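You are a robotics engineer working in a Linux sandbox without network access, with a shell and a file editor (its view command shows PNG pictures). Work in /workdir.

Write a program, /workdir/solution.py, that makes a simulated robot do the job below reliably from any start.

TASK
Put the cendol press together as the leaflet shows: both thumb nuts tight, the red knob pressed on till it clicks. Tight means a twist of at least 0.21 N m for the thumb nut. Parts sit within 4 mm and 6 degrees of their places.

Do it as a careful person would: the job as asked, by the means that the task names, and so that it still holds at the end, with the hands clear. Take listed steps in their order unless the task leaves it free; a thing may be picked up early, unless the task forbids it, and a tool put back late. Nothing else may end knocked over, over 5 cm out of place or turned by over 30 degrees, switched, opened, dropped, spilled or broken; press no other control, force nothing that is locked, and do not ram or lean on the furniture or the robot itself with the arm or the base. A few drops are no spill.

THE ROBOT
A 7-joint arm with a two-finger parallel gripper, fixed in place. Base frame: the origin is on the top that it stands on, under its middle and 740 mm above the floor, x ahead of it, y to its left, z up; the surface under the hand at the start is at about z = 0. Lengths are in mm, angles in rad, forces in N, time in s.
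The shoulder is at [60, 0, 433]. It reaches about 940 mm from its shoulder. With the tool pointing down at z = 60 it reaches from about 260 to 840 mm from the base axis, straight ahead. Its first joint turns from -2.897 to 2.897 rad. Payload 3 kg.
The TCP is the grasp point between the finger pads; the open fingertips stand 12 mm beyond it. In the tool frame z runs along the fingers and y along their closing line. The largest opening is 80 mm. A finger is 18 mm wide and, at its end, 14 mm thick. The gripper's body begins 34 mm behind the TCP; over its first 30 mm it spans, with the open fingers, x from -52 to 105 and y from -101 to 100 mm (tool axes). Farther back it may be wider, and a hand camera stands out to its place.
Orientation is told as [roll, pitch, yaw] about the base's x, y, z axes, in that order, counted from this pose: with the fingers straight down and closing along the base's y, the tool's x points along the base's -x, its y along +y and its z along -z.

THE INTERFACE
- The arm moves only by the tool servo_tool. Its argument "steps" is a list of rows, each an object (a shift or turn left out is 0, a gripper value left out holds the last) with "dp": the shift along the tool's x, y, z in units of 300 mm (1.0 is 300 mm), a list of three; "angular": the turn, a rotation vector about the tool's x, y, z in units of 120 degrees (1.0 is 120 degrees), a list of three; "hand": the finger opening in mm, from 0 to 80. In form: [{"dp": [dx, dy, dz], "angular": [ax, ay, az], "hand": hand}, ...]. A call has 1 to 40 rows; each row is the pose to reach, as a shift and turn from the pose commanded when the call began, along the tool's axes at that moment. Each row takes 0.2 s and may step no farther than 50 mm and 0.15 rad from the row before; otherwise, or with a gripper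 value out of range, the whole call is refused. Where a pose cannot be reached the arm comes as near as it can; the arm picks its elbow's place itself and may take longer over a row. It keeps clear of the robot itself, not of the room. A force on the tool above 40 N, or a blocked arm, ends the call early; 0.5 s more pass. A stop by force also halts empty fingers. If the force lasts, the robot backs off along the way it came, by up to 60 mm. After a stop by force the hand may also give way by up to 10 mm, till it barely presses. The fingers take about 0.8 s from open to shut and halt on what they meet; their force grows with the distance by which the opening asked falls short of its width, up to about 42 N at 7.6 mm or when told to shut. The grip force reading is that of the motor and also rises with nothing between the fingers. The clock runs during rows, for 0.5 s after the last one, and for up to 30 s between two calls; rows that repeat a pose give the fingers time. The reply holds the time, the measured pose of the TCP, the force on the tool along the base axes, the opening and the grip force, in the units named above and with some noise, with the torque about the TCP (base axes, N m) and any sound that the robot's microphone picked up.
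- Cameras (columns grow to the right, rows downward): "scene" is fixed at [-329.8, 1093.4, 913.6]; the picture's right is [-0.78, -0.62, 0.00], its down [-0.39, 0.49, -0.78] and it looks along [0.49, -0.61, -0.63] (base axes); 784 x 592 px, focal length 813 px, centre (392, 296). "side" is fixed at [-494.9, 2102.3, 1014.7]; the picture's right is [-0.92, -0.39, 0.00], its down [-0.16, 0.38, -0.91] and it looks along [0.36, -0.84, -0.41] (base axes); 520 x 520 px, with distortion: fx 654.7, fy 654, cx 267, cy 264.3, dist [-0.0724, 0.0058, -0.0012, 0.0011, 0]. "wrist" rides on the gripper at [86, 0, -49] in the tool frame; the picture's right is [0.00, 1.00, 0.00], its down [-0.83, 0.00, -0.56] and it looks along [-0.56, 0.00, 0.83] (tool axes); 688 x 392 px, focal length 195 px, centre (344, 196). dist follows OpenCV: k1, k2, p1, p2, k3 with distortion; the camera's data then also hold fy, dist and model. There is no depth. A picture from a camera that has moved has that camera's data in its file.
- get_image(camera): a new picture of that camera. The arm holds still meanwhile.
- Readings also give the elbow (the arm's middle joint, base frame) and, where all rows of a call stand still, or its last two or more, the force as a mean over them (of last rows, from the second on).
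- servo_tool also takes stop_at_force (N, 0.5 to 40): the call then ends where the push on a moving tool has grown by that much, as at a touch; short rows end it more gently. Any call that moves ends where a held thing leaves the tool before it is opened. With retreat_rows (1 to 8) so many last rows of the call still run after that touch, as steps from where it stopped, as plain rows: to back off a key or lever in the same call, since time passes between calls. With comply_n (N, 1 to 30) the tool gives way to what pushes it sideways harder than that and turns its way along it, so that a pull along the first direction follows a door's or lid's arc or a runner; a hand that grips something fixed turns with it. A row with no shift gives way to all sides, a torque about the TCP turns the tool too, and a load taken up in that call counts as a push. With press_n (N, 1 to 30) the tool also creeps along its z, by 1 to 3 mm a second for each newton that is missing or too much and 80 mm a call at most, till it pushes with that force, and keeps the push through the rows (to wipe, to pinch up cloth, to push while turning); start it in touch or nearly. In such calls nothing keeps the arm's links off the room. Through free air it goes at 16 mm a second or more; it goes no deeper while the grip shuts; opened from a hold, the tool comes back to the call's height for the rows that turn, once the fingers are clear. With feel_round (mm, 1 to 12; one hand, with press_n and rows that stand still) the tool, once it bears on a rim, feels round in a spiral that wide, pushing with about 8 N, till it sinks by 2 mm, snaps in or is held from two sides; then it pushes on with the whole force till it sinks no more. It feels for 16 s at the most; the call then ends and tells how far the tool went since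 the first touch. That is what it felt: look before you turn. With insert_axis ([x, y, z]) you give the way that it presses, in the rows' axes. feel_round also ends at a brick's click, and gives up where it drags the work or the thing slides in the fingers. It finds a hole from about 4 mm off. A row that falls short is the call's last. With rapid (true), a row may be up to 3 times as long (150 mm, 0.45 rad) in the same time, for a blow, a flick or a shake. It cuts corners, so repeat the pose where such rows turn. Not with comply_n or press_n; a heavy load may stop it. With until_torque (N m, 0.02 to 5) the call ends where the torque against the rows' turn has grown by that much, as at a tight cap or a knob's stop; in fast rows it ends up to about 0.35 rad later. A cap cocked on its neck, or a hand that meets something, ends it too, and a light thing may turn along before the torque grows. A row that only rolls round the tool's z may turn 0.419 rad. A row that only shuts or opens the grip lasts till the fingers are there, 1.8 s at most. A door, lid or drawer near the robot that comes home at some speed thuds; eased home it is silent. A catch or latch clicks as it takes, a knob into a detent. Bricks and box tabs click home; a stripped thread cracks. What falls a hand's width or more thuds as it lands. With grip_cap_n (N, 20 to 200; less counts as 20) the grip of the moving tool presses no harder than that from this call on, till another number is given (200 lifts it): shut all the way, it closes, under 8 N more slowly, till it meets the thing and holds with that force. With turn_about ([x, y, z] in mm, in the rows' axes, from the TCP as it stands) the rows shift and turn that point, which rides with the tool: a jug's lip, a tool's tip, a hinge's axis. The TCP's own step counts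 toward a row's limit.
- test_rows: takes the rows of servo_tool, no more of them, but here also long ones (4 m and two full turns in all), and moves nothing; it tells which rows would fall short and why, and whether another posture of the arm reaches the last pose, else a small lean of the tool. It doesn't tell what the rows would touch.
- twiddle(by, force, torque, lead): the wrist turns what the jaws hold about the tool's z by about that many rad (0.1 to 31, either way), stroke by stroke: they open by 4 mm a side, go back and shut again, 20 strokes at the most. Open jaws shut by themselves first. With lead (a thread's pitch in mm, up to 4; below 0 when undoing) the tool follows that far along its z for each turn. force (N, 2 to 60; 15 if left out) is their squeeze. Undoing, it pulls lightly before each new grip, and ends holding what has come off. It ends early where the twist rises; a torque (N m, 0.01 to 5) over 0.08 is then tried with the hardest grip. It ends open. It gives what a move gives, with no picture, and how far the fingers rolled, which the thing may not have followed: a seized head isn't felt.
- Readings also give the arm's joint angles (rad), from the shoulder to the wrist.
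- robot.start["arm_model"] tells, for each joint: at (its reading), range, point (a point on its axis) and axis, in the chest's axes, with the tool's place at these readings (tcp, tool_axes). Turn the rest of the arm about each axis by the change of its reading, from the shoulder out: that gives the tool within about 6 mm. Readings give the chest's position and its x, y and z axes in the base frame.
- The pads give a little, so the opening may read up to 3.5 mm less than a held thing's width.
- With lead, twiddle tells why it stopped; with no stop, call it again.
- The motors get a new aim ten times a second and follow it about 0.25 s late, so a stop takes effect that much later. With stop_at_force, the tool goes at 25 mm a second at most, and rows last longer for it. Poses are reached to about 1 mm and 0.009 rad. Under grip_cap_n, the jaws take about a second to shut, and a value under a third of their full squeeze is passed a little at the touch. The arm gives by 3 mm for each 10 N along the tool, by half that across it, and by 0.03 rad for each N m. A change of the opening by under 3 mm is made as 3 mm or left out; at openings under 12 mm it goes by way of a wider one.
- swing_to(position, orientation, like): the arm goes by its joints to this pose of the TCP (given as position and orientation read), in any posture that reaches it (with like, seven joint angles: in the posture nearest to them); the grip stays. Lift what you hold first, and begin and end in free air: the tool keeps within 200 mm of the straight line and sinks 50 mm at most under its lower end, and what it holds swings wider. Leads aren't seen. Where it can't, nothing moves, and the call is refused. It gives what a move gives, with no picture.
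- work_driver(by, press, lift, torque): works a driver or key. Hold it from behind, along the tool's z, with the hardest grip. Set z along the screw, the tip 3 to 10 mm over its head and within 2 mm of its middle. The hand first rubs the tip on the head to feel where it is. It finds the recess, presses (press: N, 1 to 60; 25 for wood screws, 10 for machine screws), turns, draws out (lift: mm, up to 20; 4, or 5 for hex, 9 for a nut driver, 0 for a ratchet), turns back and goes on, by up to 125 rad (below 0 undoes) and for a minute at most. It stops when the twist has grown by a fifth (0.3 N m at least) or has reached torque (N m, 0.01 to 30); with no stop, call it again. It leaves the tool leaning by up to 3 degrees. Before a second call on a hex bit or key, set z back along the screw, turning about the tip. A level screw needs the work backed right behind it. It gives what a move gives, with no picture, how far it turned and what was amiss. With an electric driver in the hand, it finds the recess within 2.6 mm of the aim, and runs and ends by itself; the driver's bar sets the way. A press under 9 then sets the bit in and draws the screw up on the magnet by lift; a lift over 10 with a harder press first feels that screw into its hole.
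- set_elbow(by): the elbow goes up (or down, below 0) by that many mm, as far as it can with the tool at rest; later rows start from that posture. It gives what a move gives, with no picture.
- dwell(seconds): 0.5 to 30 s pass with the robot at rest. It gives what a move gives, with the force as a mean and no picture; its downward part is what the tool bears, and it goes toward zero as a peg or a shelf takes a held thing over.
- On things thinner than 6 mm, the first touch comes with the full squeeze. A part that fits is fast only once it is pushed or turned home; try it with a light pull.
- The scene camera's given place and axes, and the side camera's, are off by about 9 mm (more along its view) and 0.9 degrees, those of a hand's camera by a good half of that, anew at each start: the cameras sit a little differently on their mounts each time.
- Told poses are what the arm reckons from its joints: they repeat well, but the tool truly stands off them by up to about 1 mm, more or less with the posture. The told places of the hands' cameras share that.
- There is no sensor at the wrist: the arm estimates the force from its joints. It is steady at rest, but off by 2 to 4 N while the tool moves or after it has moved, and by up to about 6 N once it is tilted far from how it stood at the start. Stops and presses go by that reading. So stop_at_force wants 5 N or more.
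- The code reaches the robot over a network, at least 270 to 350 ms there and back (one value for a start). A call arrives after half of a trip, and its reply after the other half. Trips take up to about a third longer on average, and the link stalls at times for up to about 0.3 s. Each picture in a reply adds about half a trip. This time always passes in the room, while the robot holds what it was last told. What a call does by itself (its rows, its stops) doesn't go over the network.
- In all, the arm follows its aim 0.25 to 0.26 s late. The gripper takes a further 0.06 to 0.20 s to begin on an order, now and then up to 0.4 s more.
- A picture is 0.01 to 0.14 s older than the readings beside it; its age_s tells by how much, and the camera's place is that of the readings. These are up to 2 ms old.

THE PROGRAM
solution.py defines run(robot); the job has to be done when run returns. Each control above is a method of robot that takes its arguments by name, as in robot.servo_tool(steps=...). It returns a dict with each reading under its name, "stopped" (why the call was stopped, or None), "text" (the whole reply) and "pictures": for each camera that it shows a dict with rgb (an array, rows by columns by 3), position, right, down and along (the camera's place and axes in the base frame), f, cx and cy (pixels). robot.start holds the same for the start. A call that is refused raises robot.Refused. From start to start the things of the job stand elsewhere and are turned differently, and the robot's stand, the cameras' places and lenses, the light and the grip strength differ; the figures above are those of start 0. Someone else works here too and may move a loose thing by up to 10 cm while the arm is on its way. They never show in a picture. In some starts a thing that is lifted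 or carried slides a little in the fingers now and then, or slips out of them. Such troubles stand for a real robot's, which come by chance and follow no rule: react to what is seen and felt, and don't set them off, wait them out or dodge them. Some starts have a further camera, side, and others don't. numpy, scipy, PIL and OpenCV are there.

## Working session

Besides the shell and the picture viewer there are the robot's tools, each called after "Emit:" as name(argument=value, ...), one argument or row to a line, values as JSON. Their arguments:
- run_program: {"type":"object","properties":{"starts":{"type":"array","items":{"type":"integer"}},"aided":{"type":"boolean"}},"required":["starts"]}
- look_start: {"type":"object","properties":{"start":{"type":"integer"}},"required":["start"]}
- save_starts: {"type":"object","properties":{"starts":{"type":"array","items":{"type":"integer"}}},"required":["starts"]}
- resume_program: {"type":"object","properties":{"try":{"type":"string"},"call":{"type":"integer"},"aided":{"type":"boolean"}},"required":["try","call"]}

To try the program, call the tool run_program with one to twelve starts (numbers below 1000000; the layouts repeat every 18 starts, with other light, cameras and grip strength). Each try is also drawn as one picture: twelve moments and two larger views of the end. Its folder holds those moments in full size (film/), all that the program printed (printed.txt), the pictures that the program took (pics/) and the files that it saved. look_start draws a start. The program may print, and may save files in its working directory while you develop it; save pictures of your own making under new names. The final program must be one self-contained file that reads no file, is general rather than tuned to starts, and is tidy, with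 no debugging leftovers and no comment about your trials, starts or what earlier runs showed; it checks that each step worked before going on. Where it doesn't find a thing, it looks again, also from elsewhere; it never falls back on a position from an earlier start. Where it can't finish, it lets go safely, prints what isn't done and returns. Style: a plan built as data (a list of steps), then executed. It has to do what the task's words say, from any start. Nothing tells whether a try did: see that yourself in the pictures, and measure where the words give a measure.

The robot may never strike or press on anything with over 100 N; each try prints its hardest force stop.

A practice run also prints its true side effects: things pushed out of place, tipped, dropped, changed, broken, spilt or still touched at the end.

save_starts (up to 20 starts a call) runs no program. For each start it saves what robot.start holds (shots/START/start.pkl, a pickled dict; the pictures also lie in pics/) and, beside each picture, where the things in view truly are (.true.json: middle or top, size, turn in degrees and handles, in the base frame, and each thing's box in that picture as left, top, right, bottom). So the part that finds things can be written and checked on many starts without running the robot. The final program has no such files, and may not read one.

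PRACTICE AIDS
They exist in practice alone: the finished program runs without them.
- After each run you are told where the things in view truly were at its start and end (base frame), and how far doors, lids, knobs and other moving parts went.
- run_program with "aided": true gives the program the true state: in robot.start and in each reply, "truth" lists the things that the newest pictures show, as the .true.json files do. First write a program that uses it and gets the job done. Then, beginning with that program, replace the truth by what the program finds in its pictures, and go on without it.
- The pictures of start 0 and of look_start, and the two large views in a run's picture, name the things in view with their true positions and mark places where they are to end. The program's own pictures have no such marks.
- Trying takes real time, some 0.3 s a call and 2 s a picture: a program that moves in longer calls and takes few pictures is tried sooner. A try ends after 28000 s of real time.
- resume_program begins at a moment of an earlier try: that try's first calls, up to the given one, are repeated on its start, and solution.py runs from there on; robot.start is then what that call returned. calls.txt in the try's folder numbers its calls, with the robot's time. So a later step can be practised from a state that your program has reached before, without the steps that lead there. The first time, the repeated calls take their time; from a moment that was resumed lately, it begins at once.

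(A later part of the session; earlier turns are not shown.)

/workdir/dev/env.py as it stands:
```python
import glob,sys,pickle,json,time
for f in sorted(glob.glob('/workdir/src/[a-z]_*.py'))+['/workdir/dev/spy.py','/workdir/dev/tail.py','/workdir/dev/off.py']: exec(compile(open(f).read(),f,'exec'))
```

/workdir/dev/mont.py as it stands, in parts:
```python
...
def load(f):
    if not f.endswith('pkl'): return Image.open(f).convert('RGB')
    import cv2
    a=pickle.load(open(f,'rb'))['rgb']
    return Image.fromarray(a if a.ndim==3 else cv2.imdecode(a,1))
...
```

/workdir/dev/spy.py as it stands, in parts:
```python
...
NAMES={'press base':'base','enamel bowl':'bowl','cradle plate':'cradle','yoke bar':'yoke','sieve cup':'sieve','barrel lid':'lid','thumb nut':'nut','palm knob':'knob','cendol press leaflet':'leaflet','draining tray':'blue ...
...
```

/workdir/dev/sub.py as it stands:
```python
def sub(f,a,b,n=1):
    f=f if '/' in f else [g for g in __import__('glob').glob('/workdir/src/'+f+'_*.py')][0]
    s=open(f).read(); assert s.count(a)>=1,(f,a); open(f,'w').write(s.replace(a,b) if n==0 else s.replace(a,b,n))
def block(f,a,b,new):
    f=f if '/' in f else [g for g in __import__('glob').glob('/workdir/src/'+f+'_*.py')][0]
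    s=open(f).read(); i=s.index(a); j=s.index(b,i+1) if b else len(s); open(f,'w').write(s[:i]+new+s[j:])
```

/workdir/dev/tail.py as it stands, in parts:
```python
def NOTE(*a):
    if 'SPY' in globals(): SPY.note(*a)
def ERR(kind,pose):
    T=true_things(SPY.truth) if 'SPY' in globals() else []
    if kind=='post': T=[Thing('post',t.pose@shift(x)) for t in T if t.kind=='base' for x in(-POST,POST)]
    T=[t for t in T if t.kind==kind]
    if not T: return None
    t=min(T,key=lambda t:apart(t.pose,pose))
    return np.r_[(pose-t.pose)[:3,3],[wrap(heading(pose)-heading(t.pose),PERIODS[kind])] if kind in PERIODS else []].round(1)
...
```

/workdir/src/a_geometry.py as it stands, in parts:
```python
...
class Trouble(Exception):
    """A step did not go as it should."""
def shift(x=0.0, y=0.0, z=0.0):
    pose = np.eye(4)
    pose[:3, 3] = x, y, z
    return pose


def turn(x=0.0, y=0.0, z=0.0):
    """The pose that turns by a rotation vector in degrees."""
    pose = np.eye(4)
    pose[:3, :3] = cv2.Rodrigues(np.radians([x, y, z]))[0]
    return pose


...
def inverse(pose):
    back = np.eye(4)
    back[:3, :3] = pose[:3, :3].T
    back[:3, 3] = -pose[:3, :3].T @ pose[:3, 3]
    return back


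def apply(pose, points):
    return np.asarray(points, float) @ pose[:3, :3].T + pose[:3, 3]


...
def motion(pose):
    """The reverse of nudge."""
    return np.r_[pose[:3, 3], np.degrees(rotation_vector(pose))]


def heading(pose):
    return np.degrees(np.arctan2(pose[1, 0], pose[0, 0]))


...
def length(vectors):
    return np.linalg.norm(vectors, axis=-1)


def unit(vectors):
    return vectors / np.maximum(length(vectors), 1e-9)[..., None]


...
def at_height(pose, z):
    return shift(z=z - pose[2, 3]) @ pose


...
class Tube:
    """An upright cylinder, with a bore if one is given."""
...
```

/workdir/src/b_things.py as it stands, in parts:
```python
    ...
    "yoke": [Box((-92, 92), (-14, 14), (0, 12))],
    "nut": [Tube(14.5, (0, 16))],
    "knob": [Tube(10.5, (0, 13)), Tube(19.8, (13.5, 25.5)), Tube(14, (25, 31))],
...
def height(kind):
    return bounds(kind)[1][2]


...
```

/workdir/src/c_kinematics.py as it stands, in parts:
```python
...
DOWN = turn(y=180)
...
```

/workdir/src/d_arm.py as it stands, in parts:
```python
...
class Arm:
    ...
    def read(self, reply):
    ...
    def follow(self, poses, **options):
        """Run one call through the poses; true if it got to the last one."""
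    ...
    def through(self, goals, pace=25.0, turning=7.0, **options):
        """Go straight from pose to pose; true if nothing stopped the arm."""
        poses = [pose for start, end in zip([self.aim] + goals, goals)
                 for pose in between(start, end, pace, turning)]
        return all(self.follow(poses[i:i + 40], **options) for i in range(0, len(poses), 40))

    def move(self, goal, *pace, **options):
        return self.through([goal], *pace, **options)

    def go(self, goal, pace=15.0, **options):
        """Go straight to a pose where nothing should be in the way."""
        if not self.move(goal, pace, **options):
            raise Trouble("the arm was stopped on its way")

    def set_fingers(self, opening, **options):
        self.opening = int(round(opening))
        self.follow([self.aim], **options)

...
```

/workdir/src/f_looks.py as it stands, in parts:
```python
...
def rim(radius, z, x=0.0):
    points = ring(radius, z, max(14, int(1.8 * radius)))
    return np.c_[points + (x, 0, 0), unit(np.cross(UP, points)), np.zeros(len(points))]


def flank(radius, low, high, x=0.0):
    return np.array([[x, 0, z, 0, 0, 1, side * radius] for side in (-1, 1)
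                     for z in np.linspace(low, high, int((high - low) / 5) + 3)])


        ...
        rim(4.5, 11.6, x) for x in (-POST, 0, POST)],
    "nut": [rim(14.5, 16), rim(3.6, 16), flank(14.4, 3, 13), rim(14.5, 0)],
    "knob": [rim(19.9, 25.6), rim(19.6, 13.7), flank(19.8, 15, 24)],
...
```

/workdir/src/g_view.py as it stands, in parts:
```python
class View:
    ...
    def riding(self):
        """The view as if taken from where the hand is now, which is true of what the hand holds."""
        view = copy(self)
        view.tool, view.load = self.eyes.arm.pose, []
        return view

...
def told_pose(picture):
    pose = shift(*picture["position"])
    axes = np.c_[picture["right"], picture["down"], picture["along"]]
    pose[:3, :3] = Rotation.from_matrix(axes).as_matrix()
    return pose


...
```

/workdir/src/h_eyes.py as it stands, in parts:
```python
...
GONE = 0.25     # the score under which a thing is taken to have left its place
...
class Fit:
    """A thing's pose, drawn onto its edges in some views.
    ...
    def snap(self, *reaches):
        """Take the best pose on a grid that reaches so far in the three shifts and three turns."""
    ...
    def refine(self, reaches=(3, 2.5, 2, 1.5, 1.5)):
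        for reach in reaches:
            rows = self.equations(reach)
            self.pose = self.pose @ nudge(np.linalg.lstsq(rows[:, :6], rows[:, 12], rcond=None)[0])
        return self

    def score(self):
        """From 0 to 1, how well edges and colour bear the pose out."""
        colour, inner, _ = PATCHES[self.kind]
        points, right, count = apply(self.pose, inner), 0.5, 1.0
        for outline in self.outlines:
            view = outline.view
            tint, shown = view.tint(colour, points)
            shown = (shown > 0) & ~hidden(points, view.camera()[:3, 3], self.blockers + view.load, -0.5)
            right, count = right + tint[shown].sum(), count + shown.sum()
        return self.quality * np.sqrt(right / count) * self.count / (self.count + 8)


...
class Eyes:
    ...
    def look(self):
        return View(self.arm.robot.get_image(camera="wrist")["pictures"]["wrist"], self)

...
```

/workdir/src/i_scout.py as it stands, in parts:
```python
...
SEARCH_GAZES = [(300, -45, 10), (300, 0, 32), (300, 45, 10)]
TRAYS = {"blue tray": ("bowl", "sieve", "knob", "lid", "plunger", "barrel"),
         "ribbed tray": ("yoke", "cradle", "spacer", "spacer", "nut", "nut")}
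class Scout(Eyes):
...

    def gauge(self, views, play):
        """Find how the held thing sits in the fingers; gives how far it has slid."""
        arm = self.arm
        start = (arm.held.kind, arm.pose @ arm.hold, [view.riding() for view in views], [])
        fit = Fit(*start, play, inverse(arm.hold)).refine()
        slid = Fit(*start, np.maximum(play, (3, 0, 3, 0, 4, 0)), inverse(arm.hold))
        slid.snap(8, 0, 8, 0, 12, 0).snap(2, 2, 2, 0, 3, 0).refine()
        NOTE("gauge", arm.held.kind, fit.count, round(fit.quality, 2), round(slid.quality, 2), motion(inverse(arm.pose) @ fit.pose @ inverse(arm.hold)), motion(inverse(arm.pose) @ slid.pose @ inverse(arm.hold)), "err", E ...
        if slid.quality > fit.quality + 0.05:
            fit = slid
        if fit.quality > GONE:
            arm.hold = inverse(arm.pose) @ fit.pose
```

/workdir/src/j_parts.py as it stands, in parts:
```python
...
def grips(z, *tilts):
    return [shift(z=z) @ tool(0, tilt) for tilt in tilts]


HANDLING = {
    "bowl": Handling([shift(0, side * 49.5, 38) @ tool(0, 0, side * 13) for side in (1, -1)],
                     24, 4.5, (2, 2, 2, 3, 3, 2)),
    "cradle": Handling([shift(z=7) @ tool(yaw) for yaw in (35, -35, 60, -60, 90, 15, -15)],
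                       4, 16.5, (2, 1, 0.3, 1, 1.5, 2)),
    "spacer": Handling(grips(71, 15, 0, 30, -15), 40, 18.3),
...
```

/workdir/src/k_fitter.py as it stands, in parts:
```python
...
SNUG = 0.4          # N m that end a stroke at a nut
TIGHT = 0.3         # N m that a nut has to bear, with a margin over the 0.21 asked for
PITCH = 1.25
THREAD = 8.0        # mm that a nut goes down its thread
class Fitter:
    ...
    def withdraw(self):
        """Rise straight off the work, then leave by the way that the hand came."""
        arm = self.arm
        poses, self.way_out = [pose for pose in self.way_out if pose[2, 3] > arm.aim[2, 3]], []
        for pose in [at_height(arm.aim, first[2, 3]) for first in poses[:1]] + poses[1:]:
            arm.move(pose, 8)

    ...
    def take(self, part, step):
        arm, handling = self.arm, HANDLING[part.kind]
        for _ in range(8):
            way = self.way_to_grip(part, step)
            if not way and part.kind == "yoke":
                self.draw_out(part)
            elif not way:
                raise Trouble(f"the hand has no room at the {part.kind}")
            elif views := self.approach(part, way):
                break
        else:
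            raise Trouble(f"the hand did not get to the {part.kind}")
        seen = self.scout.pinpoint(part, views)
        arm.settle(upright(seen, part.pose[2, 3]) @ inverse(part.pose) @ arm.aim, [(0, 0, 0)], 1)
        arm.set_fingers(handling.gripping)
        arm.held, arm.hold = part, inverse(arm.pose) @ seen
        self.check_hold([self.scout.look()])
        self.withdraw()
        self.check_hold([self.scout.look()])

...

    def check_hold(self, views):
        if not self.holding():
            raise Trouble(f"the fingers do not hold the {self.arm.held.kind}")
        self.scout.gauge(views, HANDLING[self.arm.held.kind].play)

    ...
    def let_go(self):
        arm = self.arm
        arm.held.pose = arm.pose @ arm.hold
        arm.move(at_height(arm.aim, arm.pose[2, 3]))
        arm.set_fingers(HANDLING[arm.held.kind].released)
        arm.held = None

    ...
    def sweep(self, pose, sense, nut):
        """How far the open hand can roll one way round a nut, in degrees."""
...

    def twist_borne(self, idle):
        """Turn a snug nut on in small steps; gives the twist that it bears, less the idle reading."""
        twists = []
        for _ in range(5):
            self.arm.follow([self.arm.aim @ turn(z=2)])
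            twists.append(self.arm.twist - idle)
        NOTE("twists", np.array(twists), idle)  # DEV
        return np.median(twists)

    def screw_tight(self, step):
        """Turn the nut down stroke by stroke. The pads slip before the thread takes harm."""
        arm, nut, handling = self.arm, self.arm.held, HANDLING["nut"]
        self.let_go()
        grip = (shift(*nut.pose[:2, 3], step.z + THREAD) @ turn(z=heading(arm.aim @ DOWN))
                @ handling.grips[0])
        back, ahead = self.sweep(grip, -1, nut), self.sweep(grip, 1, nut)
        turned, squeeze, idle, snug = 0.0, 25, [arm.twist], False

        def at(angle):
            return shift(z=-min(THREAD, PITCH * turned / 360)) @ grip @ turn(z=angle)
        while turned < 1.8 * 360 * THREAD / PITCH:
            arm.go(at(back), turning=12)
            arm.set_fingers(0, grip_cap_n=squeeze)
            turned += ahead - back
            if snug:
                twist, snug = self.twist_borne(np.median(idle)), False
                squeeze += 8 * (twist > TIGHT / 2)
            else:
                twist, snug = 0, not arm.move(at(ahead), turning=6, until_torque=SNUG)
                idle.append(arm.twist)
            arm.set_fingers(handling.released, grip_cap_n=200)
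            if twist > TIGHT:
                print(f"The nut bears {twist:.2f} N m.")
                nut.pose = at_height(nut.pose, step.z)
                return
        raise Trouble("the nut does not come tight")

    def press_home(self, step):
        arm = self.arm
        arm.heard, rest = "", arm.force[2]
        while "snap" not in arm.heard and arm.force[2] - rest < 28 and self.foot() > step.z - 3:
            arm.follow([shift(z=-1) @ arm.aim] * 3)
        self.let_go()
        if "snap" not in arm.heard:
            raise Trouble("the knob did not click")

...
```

View /workdir/v/a.png

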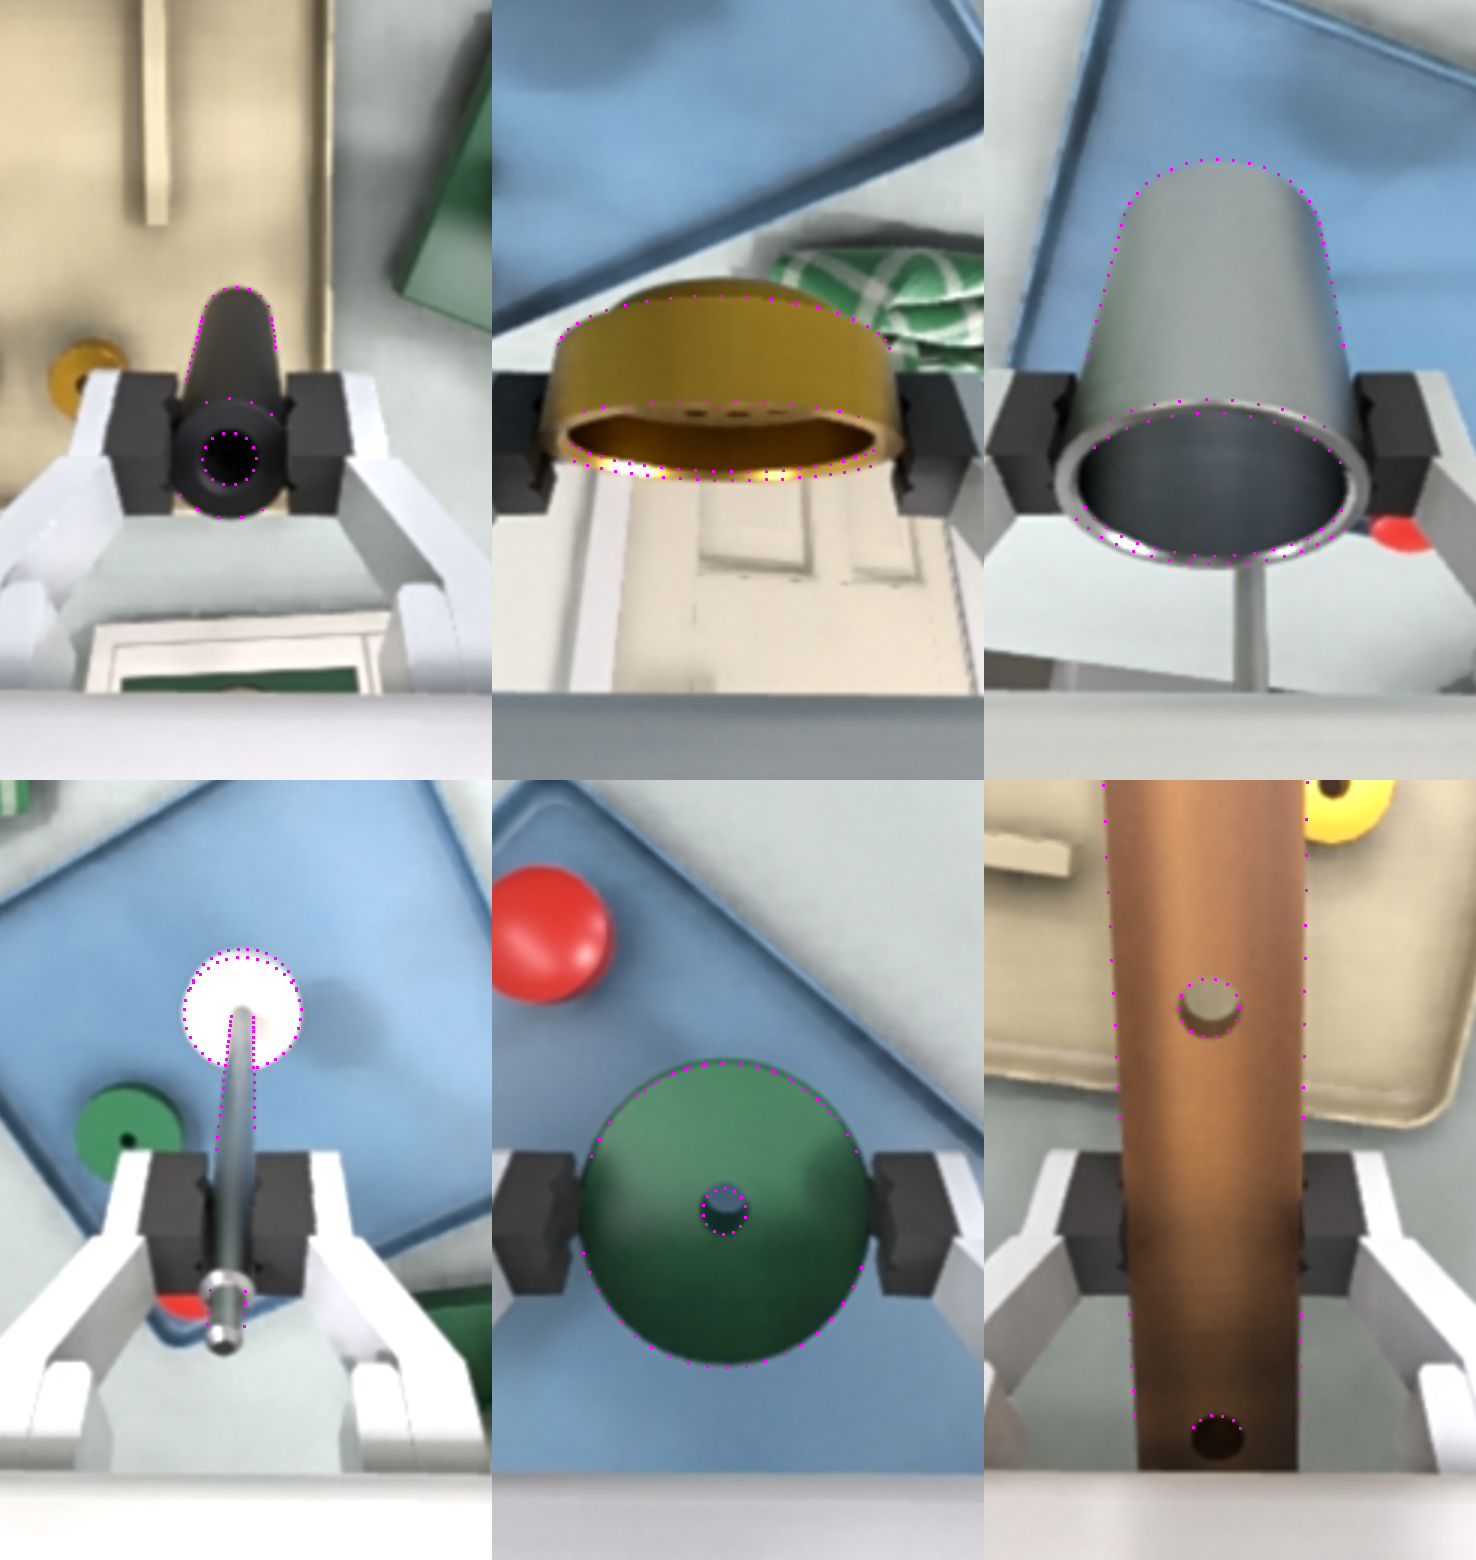

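```bash
cd /workdir && cat > /tmp/e.py <<'E'
exec(open('/workdir/dev/sub.py').read())
sub('f','[rim(14.5, 16), rim(3.6, 16), flank(14.4, 3, 13), rim(14.5, 0)]','[rim(14.5, 16), rim(4.1, 16), flank(14.6, 8, 14), rim(14.6, 6.5)]')
sub('b','"nut": [Tube(14.5, (0, 16))]','"nut": [Tube(8, (0, 6)), Tube(14.5, (6, 16))]')
E
python3 /tmp/e.py; python3 dev/res.py 026_start3 552 9
```

```text
(no output)
```

Emit:
resume_program(
  try="026_start3",
  call=552,
  aided=true,
)

```text
start 3: the program ran to its end; ended at 1215 s after 155 calls; force stops 0; side effects: none; picture: runs/032_start3/film.png
truly, at the start (base frame, mm): press base middle [309.0, 169.0, 89.0], turned -112.0 degrees; enamel bowl middle [355.0, 382.0, 24.0], turned -91.0 degrees; spacer middle [321.0, -4.0, 41.0], turned 33.0 degrees; spacer middle [339.0, -178.0, 41.0], turned 45.0 degrees; cradle plate middle [263.0, -90.0, 23.0], turned -90.0 degrees; yoke bar middle [190.0, -90.0, 25.0], turned -90.0 degrees; sieve cup middle [223.0, 527.0, 15.0], turned -91.0 degrees; barrel middle [383.0, 524.0, 34.0], turned -91.0 degrees; plunger middle [315.0, 491.0, 78.0], turned -80.0 degrees; barrel lid middle [221.0, 445.0, 12.0], turned -91.0 degrees; thumb nut middle [360.0, -62.0, 12.0], turned -90.0 degrees; thumb nut middle [360.0, -118.0, 12.0], turned -90.0 degrees; palm knob middle [210.0, 363.0, 20.0], turned 92.0 degrees; draining tray middle [296.0, 444.0, 7.0], turned -91.0 degrees; green napkin middle [288.0, 690.0, 15.0], its own corners [[259.0, 669.0, 1.0], [233.0, 700.0, 30.0], [226.0, 751.0, 3.0], [384.0, 616.0, 1.0]], 29% lying open
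truly, at the end (base frame, mm): press base middle [308.0, 169.0, 89.0], turned -112.0 degrees; enamel bowl middle [309.0, 170.0, 38.0], turned 123.0 degrees; spacer middle [280.0, 98.0, 115.0], turned 60.0 degrees; spacer middle [337.0, 239.0, 115.0], turned 104.0 degrees; cradle plate middle [309.0, 168.0, 74.0], turned -112.0 degrees; yoke bar middle [309.0, 169.0, 158.0], turned 68.0 degrees; sieve cup middle [309.0, 169.0, 82.0], turned 92.0 degrees; barrel middle [309.0, 170.0, 112.0], turned -93.0 degrees; plunger middle [309.0, 169.0, 156.0], turned 111.0 degrees; barrel lid middle [309.0, 170.0, 144.0], turned -93.0 degrees; thumb nut middle [280.0, 98.0, 172.0], turned 51.0 degrees; thumb nut middle [364.0, -116.0, 12.0], turned -82.0 degrees; palm knob middle [210.0, 363.0, 20.0], turned 92.0 degrees; draining tray middle [296.0, 444.0, 7.0], turned -91.0 degrees; green napkin middle [288.0, 690.0, 15.0], its own corners [[259.0, 669.0, 1.0], [233.0, 700.0, 30.0], [226.0, 751.0, 3.0], [384.0, 616.0, 1.0]], 29% lying open; cendol press leaflet middle [553.0, 150.0, 133.0], turned -87.0 degrees
The nut bears 0.31 N m.
Trying again: the nut does not sit in its place.
Stopping: the nut is nowhere to be seen. Not fitted: nut, nut, knob.
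```

```bash
cd /workdir && sed -n '18,34p' runs/032_start3/log.txt | cut -c1-200; grep until_torque runs/032_start3/log.txt | sed 's/.* p\[/p[/; s/ q\[[^]]*\]//' | cut -c1-130 | tail -8;  tail -48 runs/032_start3/log.txt | grep -v picture | cut -c1-200 | head -26
```

```text
12 t901.0 servo1  p[279.2,96.4,197.8] o[-0.006,-0.005,-1.95] F[-3.4,-2.4,-0.9] M[0.12,-0.11,0.01] w28.1/42.6 q[1.5,0.28,-1.29,2.74,-2.44,-0.42,-1.63]  
13 t902.0 servo1  p[280.1,96.2,197.0] o[-0.006,-0.005,-1.95] F[-4.5,-2.3,-0.5] M[0.14,-0.28,0.11] w28.1/42.8 q[1.49,0.28,-1.28,2.74,-2.44,-0.42,-1.64]  
14 picture nut_thread
## gauge nut 35 0.82 0.82 [ 0.08 -0.05 -0.04  0.04  0.02 -0.  ] [ 0.4  -0.   -0.25  0.04  0.21 -0.  ] err [1.6 3.3 1.8]
## pinpoint post 56 0.81 [ 0.48 -0.47 -0.3   0.    0.   -0.  ] err [ 0.5  0.8 -0.3]
15 t903.7 servo1 {'stop_at_force': 13} p[279.7,96.1,195.6] o[-0.005,-0.006,-1.948] F[-2.9,-2.7,-0.5] M[0.19,-0.25,0.07] w28.1/43.2 q[1.48,0.28,-1.27,2.74,-2.43,-0.42,-1.64]  
16 t905.7 servo10 {'stop_at_force': 13} p[279.8,96.0,194.9] o[-0.005,-0.005,-1.949] F[-2.1,-1.4,-0.9] M[0.13,-0.15,-0.01] w28.1/43.0 q[1.47,0.28,-1.26,2.74,-2.43,-0.41,-1.65] stopped in row 6: the for
17 picture nut_thread
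## gauge nut 35 0.81 0.83 [ 0.04 -0.06 -0.05  0.03  0.06 -0.  ] [ 2.22  0.08 -1.58  0.02  3.12  0.  ] err [1.2 3.2 1.8]
## gate nut post (0, 0, 0) 1.8 [-2.1 -1.4 -0.9]
18 t907.4 servo1  p[280.0,96.1,196.7] o[-0.005,-0.005,-1.949] F[-1.7,-1.7,-1.5] M[0.14,-0.05,0.11] w28.1/43.4 q[1.49,0.28,-1.28,2.74,-2.44,-0.42,-1.64]  
19 picture nut_thread
## gauge nut 35 0.81 0.82 [ 0.03  0.02 -0.03  0.03  0.08  0.  ] [ 0.49  0.04 -0.35  0.06  0.39  0.  ] err [1.5 3.3 1.6]
## pinpoint post 56 0.82 [ 0.63 -0.64 -0.06  0.    0.   -0.  ] err [ 0.7  0.9 -0.1]
20 t908.9 servo1 {'stop_at_force': 13} p[280.0,96.1,196.6] o[-0.005,-0.005,-1.949] F[-1.7,-1.5,-1.7] M[0.11,-0.04,0.11] w28.1/42.6 q[1.48,0.28,-1.28,2.74,-2.44,-0.42,-1.64]  
21 t911.0 servo10 {'stop_at_force': 13} p[279.8,96.2,194.8] o[-0.005,-0.005,-1.949] F[-2.1,-2.0,1.6] M[0.22,-0.04,0.23] w28.1/42.7 q[1.47,0.28,-1.26,2.74,-2.43,-0.41,-1.65] stopped in row 6: the force
22 picture nut_thread
p[282.9,99.6,183.7] o[0.004,-0.002,-2.999] F[1.5,-10.2,-2.4] M[-0.07,0.18,0.11] w28.1/25.5  
p[282.7,99.2,183.5] o[0.005,-0.002,-2.993] F[-3.0,-8.0,0.9] M[-0.35,-0.07,0.16] w28.4/25.4  
p[282.5,99.3,183.0] o[0.003,0.0,-2.993] F[-0.9,-11.7,-2.2] M[0.36,0.15,0.15] w28.4/25.3  
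p[282.4,99.2,182.8] o[0.007,-0.002,-2.997] F[-0.2,-10.7,1.5] M[0.17,0.11,0.08] w28.1/25.1  
p[282.6,99.1,182.1] o[0.003,0.0,-2.995] F[-1.8,-5.8,1.4] M[-0.49,0.1,0.14] w28.4/25.1  
p[282.6,99.2,182.0] o[0.005,-0.002,-2.995] F[-2.6,-8.1,2.7] M[-0.34,-0.23,0.27] w28.1/25.7  
p[282.8,99.3,181.9] o[0.008,0.002,-2.993] F[-3.9,-9.7,4.1] M[0.11,-0.11,0.14] w28.4/24.7  
p[283.0,99.5,181.4] o[0.002,0.001,-2.861] F[0.2,-0.4,0.3] M[-0.37,0.02,0.15] w28.4/24.8 stopped in row 21: the torque grew by the 
118 t1161.1 servo1  p[279.7,98.9,180.6] o[-0.007,0.001,-1.028] F[-10.0,-13.0,2.4] M[-0.07,-0.03,0.48] w28.4/24.6 q[1.0,0.21,-0.72,2.69,-2.69,-0.32,-2.25]  
119 t1162.1 servo1  p[279.5,99.2,180.6] o[-0.007,0.003,-1.066] F[-11.1,-12.5,-0.6] M[-0.05,-0.01,0.45] w28.7/25.4 q[1.01,0.22,-0.72,2.69,-2.68,-0.33,-2.22]  
## twists [-0.2   0.22  0.42  0.34  0.31] 0.14
120 t1164.2 servo1 {'grip_cap_n': 200} p[279.4,99.2,180.5] o[-0.007,0.004,-1.063] F[-2.9,-1.1,-1.3] M[0.04,-0.17,0.2] w40.6/0.1 q[1.0,0.21,-0.72,2.7,-2.68,-0.32,-2.22]  {'mean force': [-3.18,-1.33,-1.
>> The nut bears 0.31 N m.
121 t1165.9 servo4  p[282.7,101.8,208.6] o[0.0,-0.002,-1.079] F[-1.4,-2.8,-1.5] M[0.24,-0.04,0.02] w40.6/0.0 q[1.34,0.15,-1.01,2.68,-2.81,-0.4,-2.04]  
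122 t1167.6 servo4  p[338.6,92.5,218.7] o[-0.004,-0.001,-1.079] F[-3.0,0.6,-0.2] M[-0.06,-0.14,0.19] w40.6/0.1 q[1.14,0.25,-0.94,2.53,-2.72,-0.5,-2.23]  
## MOVED nut [281.  98. 180.] [280.  98. 172.] tilt 0
## pinpoint base 102 0.98 [-0.2   0.69 -0.13  0.   -0.   -0.3 ] err [-0.1  0.7 -0.1 -0.1]
## inspect nut 124 0.18 [ 4.34 -1.97  1.54] 0.8 err [2.8 4.5 1.5]
>> Trying again: the nut does not sit in its place.
125 t1169.7 servo1  p[338.6,92.8,218.6] o[-0.002,-0.001,-1.079] F[-1.8,0.8,-0.1] M[-0.09,-0.06,0.15] w40.6/0.0 q[1.14,0.25,-0.94,2.53,-2.72,-0.5,-2.23]  {'mean force': [-1.97,0.71,-0.04]}
126 t1173.3 swing  p[459.5,189.2,298.3] o[-0.246,0.549,2.976] F[-1.4,0.9,-2.0] M[-0.21,-0.33,-0.09] w40.6/0.0 q[0.88,-0.1,-0.63,2.64,-1.87,0.03,-0.96]  
127 t1176.0 swing  p[474.4,115.2,382.5] o[-0.494,-0.232,0.867] F[0.9,0.0,-1.4] M[-0.15,0.05,0.16] w40.6/0.1 q[0.68,-0.46,-0.39,2.75,-0.98,0.56,0.26]  
128 t1178.8 swing  p[338.7,92.8,400.2] o[0.0,-0.004,-1.08] F[-0.8,-1.8,0.0] M[0.12,-0.1,0.04] w40.6/0.0 q[0.49,-0.83,-0.16,2.86,-0.14,1.1,1.52]  
129 t1181.4 swing  p[337.1,81.6,239.7] o[-0.003,0.354,-0.356] F[-3.8,-2.2,-0.5] M[0.1,-0.2,-0.05] w40.6/0.2 q[0.18,-0.22,0.03,2.86,0.26,0.82,0.35]  
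131 t1183.6 swing  p[376.5,145.3,223.0] o[-0.002,0.558,0.438] F[-2.5,-2.8,-0.9] M[0.11,0.09,-0.02] w40.6/0.1 q[0.48,0.12,-0.05,2.5,0.0,1.08,-0.01]  
133 t1186.5 swing  p[296.0,113.5,275.9] o[0.003,0.173,0.693] F[-1.1,-0.3,-0.1] M[0.02,0.25,0.21] w40.6/0.1 q[0.84,-0.58,-0.46,3.0,-0.37,0.88,0.04]  
134 t1187.7 servo2  p[296.6,113.7,246.7] o[0.003,0.174,0.693] F[-2.8,-2.0,2.3] M[0.06,-0.21,0.19] w40.6/0.0 q[0.85,-0.46,-0.48,3.02,-0.38,0.74,0.04]  
## seek nut 0.169257082536397 [348.44 159.17  17.99]
136 t1190.7 swing  p[364.8,159.3,240.0] o[-0.004,0.345,-0.183] F[-4.0,-1.4,0.1] M[0.16,-0.19,-0.01] w40.6/0.1 q[0.31,-0.08,0.1,2.7,0.27,0.83,0.38]  
138 t1192.9 swing  p[393.1,228.5,222.6] o[-0.003,0.558,0.6] F[-2.6,-1.0,1.8] M[0.1,-0.01,0.03] w40.6/0.0 q[0.62,0.25,-0.01,2.31,0.0,1.14,0.0]  
140 t1195.2 swing  p[318.5,227.0,239.6] o[0.002,0.351,1.393] F[1.0,0.1,-0.3] M[-0.03,0.26,0.02] w40.6/0.1 q[0.7,-0.08,0.1,2.7,-0.26,0.83,-0.4]  
## seek nut 0.33733134334111525 [236.65  20.95   4.  ]
142 t1197.4 swing  p[346.0,250.6,250.1] o[0.002,0.35,1.395] F[-3.3,0.6,0.0] M[-0.21,-0.07,0.21] w40.6/0.0 q[0.69,-0.01,0.1,2.58,-0.25,0.88,-0.41]  
143 t1200.4 swing  p[307.7,-145.1,239.7] o[0.002,0.351,-1.175] F[-0.4,-0.1,-0.5] M[-0.06,0.25,0.01] w40.6/0.0 q[-0.62,-0.23,0.02,2.88,0.26,0.82,0.36]  
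```

```bash
cd /workdir && cat > dev/slides.py <<'E'
exec(open('/workdir/dev/vis.py').read())
for d in sys.argv[1:]:
    ref=None; out=[]
    for f in sorted(glob.glob(d+'/*.pkl'),key=lambda f:int(f.split('/')[-1].split('_')[0])):
        p=pickle.load(open(f,'rb'))
        if p.get('held') is None: ref=None; continue
        k=p['things'][p['held']][0]; T=told_pose(p)@inverse(p['told'])
        c=[t for t in p['truth'] or [] if NAMES.get(t['name'],t['name'])==k]
        if not c: continue
        t=min(c,key=lambda t:length(t['centre']-T[:3,3])); loc=apply(inverse(T),t['centre'])
        mod=apply(p['hold'],(0,0,height(k)/2))
        if ref is None: ref=loc
        if length(loc-ref)>1.6: out.append(f"{f.split('/')[-1][:-4]} d{(loc-ref).round(1)} tilt{t['tilt']}"); ref=loc
    print(d,*out,sep='\n  ')
E
python3 dev/slides.py runs/024* runs/025* runs/026*; python3 -c "
import pickle,glob
p=pickle.load(open(glob.glob('/workdir/runs/026_start3/551*')[0],'rb')); print(p['truth'][0])"
```

```text
runs/024_start16
runs/025_start16
  307_plunger_thread d[0.2 1.7 0.3] tilt1
  431_yoke_thread d[0.2 0.4 2.6] tilt4
  461_yoke_thread d[-0.7  0.3  3.1] tilt5
  470_yoke_thread d[ 0.  -0.1  1.7] tilt1
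  478_yoke_carry d[ 0.   0.2 -1.7] tilt2
runs/026_start16
runs/026_start3
  059_bowl_thread d[-1.3  1.   2.7] tilt1
  254_sieve_side_views d[0.6 0.5 4.5] tilt2
  338_plunger_side_views d[ 1.6 -0.4  0.6] tilt1
runs/026_start7
  299_plunger_side_views d[-0.7  1.6 -0.1] tilt1
{'name': 'press base', 'centre': [309.0, 169.0, 89.0], 'size': [200.0, 120.0, 178.0], 'yaw': -112.0, 'tilt': 0, 'foot_top_z': [0.0, 178.0]}
```

```bash
cd /workdir && sed -n '/^247 pic/,/^262 /p' runs/026_start3/log.txt | cut -c1-210 | grep -v track; sed -n '/^52 /,/^62 /p' runs/026_start3/log.txt | cut -c1-210 | grep -v track; sed -n '/^457 /,/^462 /p' runs/026_start3/log.txt | cut -c1-260 | grep -v track
```

```text
247 picture sieve_take
## gauge sieve 75 0.86 0.86 [-0.1  -0.03  0.05 -0.02  0.02  0.01] [-0.18 -0.05  0.11 -0.02 -0.01  0.01] err [-0.9 -0.5  0.1]
248 t409.9 servo5  p[223.6,528.1,151.2] o[-0.004,-0.351,0.871] F[0.9,-0.1,-2.9] M[-0.03,-0.01,-0.02] w57.8/43.0 q[1.58,0.53,-0.33,2.36,-0.37,-0.04,0.82]  
249 t412.3 swing  p[223.6,528.0,329.4] o[-0.002,-0.351,0.871] F[0.1,1.0,-2.2] M[-0.12,0.11,0.04] w57.8/42.8 q[1.52,0.05,-0.25,2.4,-0.33,0.39,0.69]  
250 t415.1 swing  p[301.5,410.4,279.7] o[-0.159,0.028,1.895] F[-0.2,2.6,-0.1] M[-0.27,0.14,0.04] w57.4/42.6 q[1.33,0.01,-0.28,2.53,-0.25,0.51,-0.63]  
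251 t417.9 swing  p[328.5,284.4,240.2] o[0.162,0.028,2.936] F[-1.3,1.7,0.3] M[-0.2,-0.01,0.01] w57.4/43.3 q[1.19,-0.04,-0.36,2.67,-0.2,0.65,-1.93]  
252 t420.7 swing  p[308.5,169.5,213.4] o[-0.007,-0.36,-2.304] F[-0.7,2.4,-2.1] M[-0.37,0.23,0.15] w57.4/42.5 q[0.78,-0.08,-0.17,2.8,-0.12,0.78,-3.26]  
253 t422.4 servo4  p[318.4,112.6,223.3] o[-0.012,-0.358,-2.302] F[-2.4,-0.2,-1.2] M[-0.09,-0.03,0.18] w57.4/42.6 q[0.69,-0.17,-0.24,2.86,-0.23,0.8,-3.34]  
254 picture sieve_side_views
255 t425.1 servo7  p[252.2,173.4,223.5] o[-0.01,-0.358,-2.3] F[-2.8,-2.6,-2.0] M[0.22,-0.14,0.02] w57.4/42.4 q[0.84,-0.23,-0.11,2.92,-0.07,0.8,-3.18]  
256 picture sieve_side_views
## gauge sieve 148 0.37 0.84 [ 0.46  0.15  0.32  0.33  1.68 -0.12] [ 0.82  0.03  3.7   0.21 -1.67 -0.07] err [1.2 2.2 4.6]
## pinpoint base 85 0.92 [ 0.76 -0.12 -0.59  0.   -0.   -0.09] err [ 0.6  1.2 -0.6  0.1]
257 t427.4 servo4  p[308.7,169.4,213.5] o[-0.011,-0.359,-2.302] F[-1.6,2.0,-2.2] M[-0.14,0.04,0.16] w57.4/42.7 q[0.78,-0.08,-0.16,2.8,-0.11,0.78,-3.26]  
## pinpoint cradle 193 0.8 [-0.35  0.56  0.46  0.    0.    0.08] err [1.2 1.3 0.5 0.1]
258 t433.7 servo27 {'stop_at_force': 13} p[310.0,170.5,107.5] o[0.0,-0.328,-2.306] F[-2.8,0.1,-1.7] M[-0.25,-0.13,0.13] w57.4/42.7 q[0.75,0.31,-0.12,2.76,-0.07,0.39,-3.28]  
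259 picture sieve_thread
## gauge sieve 78 0.82 0.82 [-0.01 -0.15 -0.03  0.25 -0.05 -0.08] [ 0.01 -0.16 -0.05  0.25 -0.04 -0.09] err [0.  0.4 1.3]
## pinpoint cradle 257 0.71 [0.72 0.53 0.24 0.   0.   0.07] err [0.8 0.3 0.2 0.1]
260 t435.3 servo1 {'stop_at_force': 13} p[309.6,169.3,107.6] o[-0.001,-0.328,-2.306] F[-2.0,0.3,-1.4] M[-0.27,-0.06,0.18] w57.4/42.7 q[0.75,0.31,-0.12,2.76,-0.07,0.39,-3.28]  
261 t438.2 servo10 {'stop_at_force': 13} p[309.9,169.4,97.6] o[-0.001,-0.328,-2.306] F[-3.1,-0.9,-1.1] M[0.06,-0.16,0.16] w57.1/41.6 q[0.75,0.35,-0.12,2.75,-0.07,0.36,-3.28]  
262 picture sieve_thread
52 t86.6 servo6  p[312.8,138.8,238.9] o[-0.215,0.016,-1.435] F[0.5,-0.5,-1.1] M[-0.15,0.29,0.17] w2.6/42.4 q[0.3,-0.29,0.2,2.94,0.22,0.7,1.73]  
53 picture bowl_side_views
## gauge bowl 134 0.77 0.76 [-0.06 -0.55  0.66  0.16 -0.01 -0.06] [-0.08 -0.56  0.67  0.16 -0.   -0.03] err [-0.5 -0.6 -1. ]
## pinpoint base 544 0.84 [ 0.26 -0.1  -0.07 -0.   -0.02 -0.05] err [ 0.3  0.9 -0.6  0.1]
54 t89.0 servo4  p[357.8,174.9,229.1] o[-0.216,0.016,-1.435] F[-2.3,-2.5,-0.6] M[0.12,-0.18,0.11] w2.6/42.9 q[0.29,-0.09,0.22,2.76,0.18,0.67,1.79]  
## pinpoint base 541 0.84 [-0.02 -0.02 -0.49  0.   -0.02 -0.01] err [ 0.3  0.9 -0.5  0.1]
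55 t97.9 servo40 {'stop_at_force': 13} p[358.2,175.5,71.1] o[-0.216,0.016,-1.435] F[-0.9,-1.4,-0.6] M[0.14,0.17,0.14] w2.6/42.6 q[0.39,0.48,0.12,2.66,0.18,0.2,1.75]  
56 t98.9 servo1 {'stop_at_force': 13} p[358.2,175.3,67.1] o[-0.216,0.016,-1.435] F[-1.6,-1.4,-0.9] M[0.04,0.06,0.17] w2.3/43.1 q[0.39,0.5,0.12,2.66,0.18,0.19,1.75]  
57 t99.9 servo1  p[359.0,175.2,66.8] o[-0.216,0.016,-1.435] F[-2.4,-0.4,-0.2] M[-0.04,-0.07,0.06] w2.3/42.7 q[0.39,0.5,0.12,2.66,0.18,0.19,1.75]  
58 t101.2 servo1  p[358.8,175.3,66.7] o[-0.216,0.016,-1.435] F[-2.4,-0.3,0.1] M[-0.04,-0.06,0.06] w2.3/42.5 q[0.39,0.5,0.12,2.66,0.18,0.19,1.75]  
59 picture bowl_thread
## gauge bowl 66 0.48 0.71 [-0.53 -0.04  1.53 -0.23 -0.14 -0.44] [-0.45 -0.14  2.88  0.07 -1.33  0.02] err [-0.6 -1.1  1.2]
## pinpoint base 687 0.8 [-0.07 -0.04 -0.46  0.01 -0.01 -0.  ] err [ 0.3  0.8 -0.5  0.1]
60 t102.8 servo1 {'stop_at_force': 13} p[359.5,175.3,69.6] o[-0.208,0.042,-1.435] F[-2.2,-2.8,2.2] M[0.17,-0.13,-0.01] w2.3/43.0 q[0.34,0.49,0.16,2.66,0.2,0.18,1.72]  
61 t103.9 servo1  p[358.8,176.5,70.3] o[-0.208,0.042,-1.435] F[-2.1,-1.0,0.8] M[-0.02,-0.02,-0.08] w2.3/43.1 q[0.34,0.49,0.16,2.67,0.2,0.18,1.72]  
62 t104.9 servo1  p[359.6,175.9,70.2] o[-0.209,0.042,-1.435] F[-2.0,0.0,1.4] M[-0.07,-0.07,0.05] w2.3/43.6 q[0.34,0.49,0.16,2.66,0.2,0.18,1.72]  
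457 picture yoke_take
## gauge yoke 74 0.91 0.91 [ 0.    0.03  0.08 -0.09 -0.11 -0.04] [-0.21  0.02  0.17  0.03 -0.14  0.01] err [-0.4 -0.5 -0.   0.1]
458 t741.2 swing  p[367.5,-166.0,179.1] o[-0.005,0.342,-1.576] F[-1.8,1.1,-2.5] M[-0.11,-0.01,-0.04] w0.0/30.8 q[-0.94,0.1,0.38,2.73,0.48,0.56,0.57] the held thing left the tool; the commanded pose is now the  
>> Trying again: the arm was stopped on its way.
459 t742.7 servo1  p[366.6,-165.5,178.7] o[-0.004,0.344,-1.576] F[-1.6,0.8,-1.1] M[-0.17,-0.14,0.04] w39.9/0.1 q[-0.95,0.1,0.38,2.74,0.49,0.55,0.56]  {'mean force': [-1.62,0.61,-1.15]}
460 t744.4 swing  p[295.2,-143.7,239.8] o[0.005,0.349,-1.185] F[0.6,-0.1,-0.7] M[0.05,0.18,0.19] w39.9/0.0 q[-0.7,-0.27,0.08,2.91,0.28,0.82,0.33]  
461 picture yoke_tour
## MOVED yoke [274. -90.  89.] [ 323. -155.   21.] tilt 156
462 t746.6 swing  p[368.8,-129.5,222.7] o[0.002,0.561,-0.395] F[-1.2,0.6,1.5] M[-0.2,0.0,0.17] w39.9/0.1 q[-0.43,0.09,0.03,2.54,-0.0,1.07,0.0]  
```

```bash
cd /workdir && cat > /tmp/e.py <<'E'
exec(open('/workdir/dev/sub.py').read())
block('i','    def gauge(',None,'''    def gauge(self, views, settling=None):
        """Find how the held thing sits in the fingers: as it has just settled, or after a slide."""
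        arm = self.arm

        def fit(play):
            return Fit(arm.held.kind, arm.pose @ arm.hold, [view.riding() for view in views], [],
                       play, inverse(arm.hold))
        if settling:
            best = fit(settling).refine()
            self.clarity = best.quality
        else:
            best = max(fit(SLIDE).refine(), fit(SLIDE).snap(0, 0, 9, 0, 9, 0).refine(),
                       key=lambda fit: fit.quality - 0.01 * fit.strayed(arm.pose @ arm.hold))
            if best.quality < 0.75 * self.clarity:
                wide = fit(SLIDE).snap(8, 0, 10, 0, 15, 0).snap(2, 2, 2, 0, 3, 0).refine()
                best = wide if wide.quality > best.quality + 0.1 else best
        NOTE("gauge", arm.held.kind, best.count, round(best.quality, 2), round(best.strayed(arm.pose @ arm.hold), 1), motion(inverse(arm.pose) @ best.pose @ inverse(arm.hold)), "err", ERR(arm.held.kind, best.pose))  # DEV
        if best.quality > GONE and (settling or best.strayed(arm.pose @ arm.hold) > 0.5):
            arm.hold = inverse(arm.pose) @ best.pose


''')
sub('i','''TRAYS = {''','''SLIDE = (0.3, 0.5, 3, 0.5, 2, 1)    # how a thing may move in the fingers, in the tool's axes
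TRAYS = {''')
sub('h','''    def score(self):''','''    def strayed(self, pose):
        """By how many pixels the edges lie off those of another pose."""
        step = motion(inverse(pose) @ self.pose)
        return np.sqrt(sum(((outline.by_thing @ step) ** 2).sum() for outline in self.outlines)
                       / max(self.count, 1))

    def score(self):''')
sub('k','''        self.check_hold([self.scout.look()])
        self.withdraw()''','''        self.check_hold([self.scout.look()], handling.play)
        self.withdraw()''')
sub('k','def check_hold(self, views):','def check_hold(self, views, settling=None):')
sub('k','self.scout.gauge(views, HANDLING[self.arm.held.kind].play)','self.scout.gauge(views, settling)')
block('k','    def twist_borne','    def press_home','''    def twist_borne(self, idle):
        """Turn a snug nut on in small steps; gives the twist that it bears, less the idle reading."""
        twists = []
        for angle in (4, 2, 2, 2, 2):
            self.arm.follow([self.arm.aim @ turn(z=angle)])
            twists.append(self.arm.twist - idle)
        NOTE("twists", np.array(twists), idle)  # DEV
        return np.median(twists)

    def screw_tight(self, step):
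        """Turn the nut down stroke by stroke. The pads slip before the thread takes harm."""
        arm, nut, handling = self.arm, self.arm.held, HANDLING["nut"]
        self.let_go()
        nut.pose = shift(*nut.pose[:2, 3], step.z + THREAD) @ turn(z=heading(arm.aim @ DOWN))
        back, ahead = (self.sweep(nut.pose @ handling.grips[0], sense, nut) for sense in (-1, 1))
        turned, squeeze, idle, snug = 0.0, 25, [arm.twist], False

        def centre():
            across = unit(arm.pose[:3, 1] * (1, 1, 0))
            nut.pose = shift(*(0.5 * across * (across @ (arm.pose - nut.pose)[:3, 3]))) @ nut.pose

        def at(angle):
            level = step.z + max(THREAD - PITCH * turned / 360, 0)
            return at_height(nut.pose, level) @ handling.grips[0] @ turn(z=angle)
        while turned < 1.8 * 360 * THREAD / PITCH:
            arm.go(at(back), turning=12)
            arm.set_fingers(0, grip_cap_n=squeeze)
            centre()
            turned += ahead - back
            if snug:
                twist, snug = self.twist_borne(np.median(idle)), False
                squeeze += 8 * (twist > TIGHT / 2)
            else:
                twist, snug = 0, not arm.move(at(ahead), 25, 6, until_torque=SNUG)
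                idle.append(arm.twist)
            centre()
            arm.set_fingers(handling.released, grip_cap_n=200)
            if twist > TIGHT:
                print(f"The nut bears {twist:.2f} N m.")
                nut.pose = at_height(nut.pose, step.z)
                return
        raise Trouble("the nut does not come tight")

''')
sub('d','''    def move(self, goal, *pace, **options):
        return self.through([goal], *pace, **options)''','''    def move(self, goal, pace=25.0, turning=7.0, **options):
        return self.through([goal], pace, turning, **options)''')
E
python3 /tmp/e.py; python3 dev/res.py 026_start3 552 9
```

```text
(no output)
```

Emit:
resume_program(
  try="026_start3",
  call=552,
  aided=true,
)

```text
start 3: the program ran to its end; ended at 893 s after 6 calls; force stops 0; side effects: press nut is still touched; picture: runs/033_start3/film.png
truly, at the start (base frame, mm): press base middle [309.0, 169.0, 89.0], turned -112.0 degrees; enamel bowl middle [355.0, 382.0, 24.0], turned -91.0 degrees; spacer middle [321.0, -4.0, 41.0], turned 33.0 degrees; spacer middle [339.0, -178.0, 41.0], turned 45.0 degrees; cradle plate middle [263.0, -90.0, 23.0], turned -90.0 degrees; yoke bar middle [190.0, -90.0, 25.0], turned -90.0 degrees; sieve cup middle [223.0, 527.0, 15.0], turned -91.0 degrees; barrel middle [383.0, 524.0, 34.0], turned -91.0 degrees; plunger middle [315.0, 491.0, 78.0], turned -80.0 degrees; barrel lid middle [221.0, 445.0, 12.0], turned -91.0 degrees; thumb nut middle [360.0, -62.0, 12.0], turned -90.0 degrees; thumb nut middle [360.0, -118.0, 12.0], turned -90.0 degrees; palm knob middle [210.0, 363.0, 20.0], turned 92.0 degrees; draining tray middle [296.0, 444.0, 7.0], turned -91.0 degrees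; green napkin middle [288.0, 690.0, 15.0], its own corners [[259.0, 669.0, 1.0], [233.0, 700.0, 30.0], [226.0, 751.0, 3.0], [384.0, 616.0, 1.0]], 29% lying open
truly, at the end (base frame, mm): press base middle [309.0, 169.0, 89.0], turned -112.0 degrees; enamel bowl middle [310.0, 170.0, 38.0], turned 123.0 degrees; spacer middle [281.0, 98.0, 115.0], turned 60.0 degrees; spacer middle [337.0, 239.0, 115.0], turned 104.0 degrees; cradle plate middle [309.0, 169.0, 74.0], turned -112.0 degrees; yoke bar middle [309.0, 169.0, 158.0], turned 68.0 degrees; sieve cup middle [310.0, 169.0, 82.0], turned 92.0 degrees; barrel middle [310.0, 170.0, 112.0], turned -93.0 degrees; plunger middle [310.0, 170.0, 156.0], turned 111.0 degrees; barrel lid middle [310.0, 170.0, 144.0], turned -93.0 degrees; thumb nut middle [310.0, 49.0, 209.0], turned 68.0 degrees; thumb nut middle [364.0, -116.0, 12.0], turned -82.0 degrees; palm knob middle [210.0, 363.0, 20.0], turned 92.0 degrees; ribbed tray middle [285.0, -90.0, 10.0], turned -90.0 degrees; cendol press leaflet middle [553.0, 150.0, 133.0], turned -87.0 degrees; draining tray middle [296.0, 444.0, 7.0], turned -91.0 degrees
k']=step.kind; spy.note('STEP',step.kind,step.x,'cpu',round(_time.process_time())); return build(self,step)
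                                                                                                    ~~~~~^^^^^^^^^^^
  File "solution.py", line 1566, in build
    views = self.carry(step)
  File "solution.py", line 1388, in carry
    self.check_hold(views)
    ~~~~~~~~~~~~~~~^^^^^^^
  File "solution.py", line 1364, in check_hold
    self.scout.gauge(views, settling)
    ~~~~~~~~~~~~~~~~^^^^^^^^^^^^^^^^^
  File "solution.py", line 1173, in gauge
    if best.quality < 0.75 * self.clarity:
                             ^^^^^^^^^^^^
AttributeError: 'Scout' object has no attribute 'clarity'
```

Emit:
resume_program(
  try="026_start3",
  call=552,
  aided=true,
)

```text
start 3: the program ran to its end; ended at 1311 s after 202 calls; force stops 0; side effects: none; picture: runs/034_start3/film.png
truly, at the start (base frame, mm): press base middle [309.0, 169.0, 89.0], turned -112.0 degrees; enamel bowl middle [355.0, 382.0, 24.0], turned -91.0 degrees; spacer middle [321.0, -4.0, 41.0], turned 33.0 degrees; spacer middle [339.0, -178.0, 41.0], turned 45.0 degrees; cradle plate middle [263.0, -90.0, 23.0], turned -90.0 degrees; yoke bar middle [190.0, -90.0, 25.0], turned -90.0 degrees; sieve cup middle [223.0, 527.0, 15.0], turned -91.0 degrees; barrel middle [383.0, 524.0, 34.0], turned -91.0 degrees; plunger middle [315.0, 491.0, 78.0], turned -80.0 degrees; barrel lid middle [221.0, 445.0, 12.0], turned -91.0 degrees; thumb nut middle [360.0, -62.0, 12.0], turned -90.0 degrees; thumb nut middle [360.0, -118.0, 12.0], turned -90.0 degrees; palm knob middle [210.0, 363.0, 20.0], turned 92.0 degrees; draining tray middle [296.0, 444.0, 7.0], turned -91.0 degrees; green napkin middle [288.0, 690.0, 15.0], its own corners [[259.0, 669.0, 1.0], [233.0, 700.0, 30.0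], [226.0, 751.0, 3.0], [384.0, 616.0, 1.0]], 29% lying open
truly, at the end (base frame, mm): press base middle [309.0, 169.0, 89.0], turned -112.0 degrees; enamel bowl middle [310.0, 170.0, 38.0], turned 124.0 degrees; spacer middle [281.0, 98.0, 115.0], turned 60.0 degrees; spacer middle [337.0, 239.0, 115.0], turned 104.0 degrees; cradle plate middle [310.0, 169.0, 74.0], turned -112.0 degrees; yoke bar middle [309.0, 169.0, 158.0], turned 68.0 degrees; sieve cup middle [310.0, 169.0, 82.0], turned 92.0 degrees; barrel middle [310.0, 170.0, 112.0], turned -93.0 degrees; plunger middle [310.0, 170.0, 156.0], turned 111.0 degrees; barrel lid middle [310.0, 170.0, 144.0], turned -93.0 degrees; thumb nut middle [281.0, 99.0, 172.0], turned 47.0 degrees; thumb nut middle [364.0, -116.0, 12.0], turned -82.0 degrees; palm knob middle [210.0, 363.0, 20.0], turned 92.0 degrees; draining tray middle [296.0, 444.0, 7.0], turned -91.0 degrees; green napkin middle [288.0, 690.0, 15.0], its own corners [[259.0, 669.0, 1.0], [233.0, 700.0, 30.0], [226.0, 751.0, 3.0], [384.0, 616.0, 1.0]], 29% lying open; cendol press leaflet middle [553.0, 150.0, 133.0], turned -87.0 degrees
Trying again: the nut does not come tight.
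Stopping: the nut is nowhere to be seen. Not fitted: nut, nut, knob.
```

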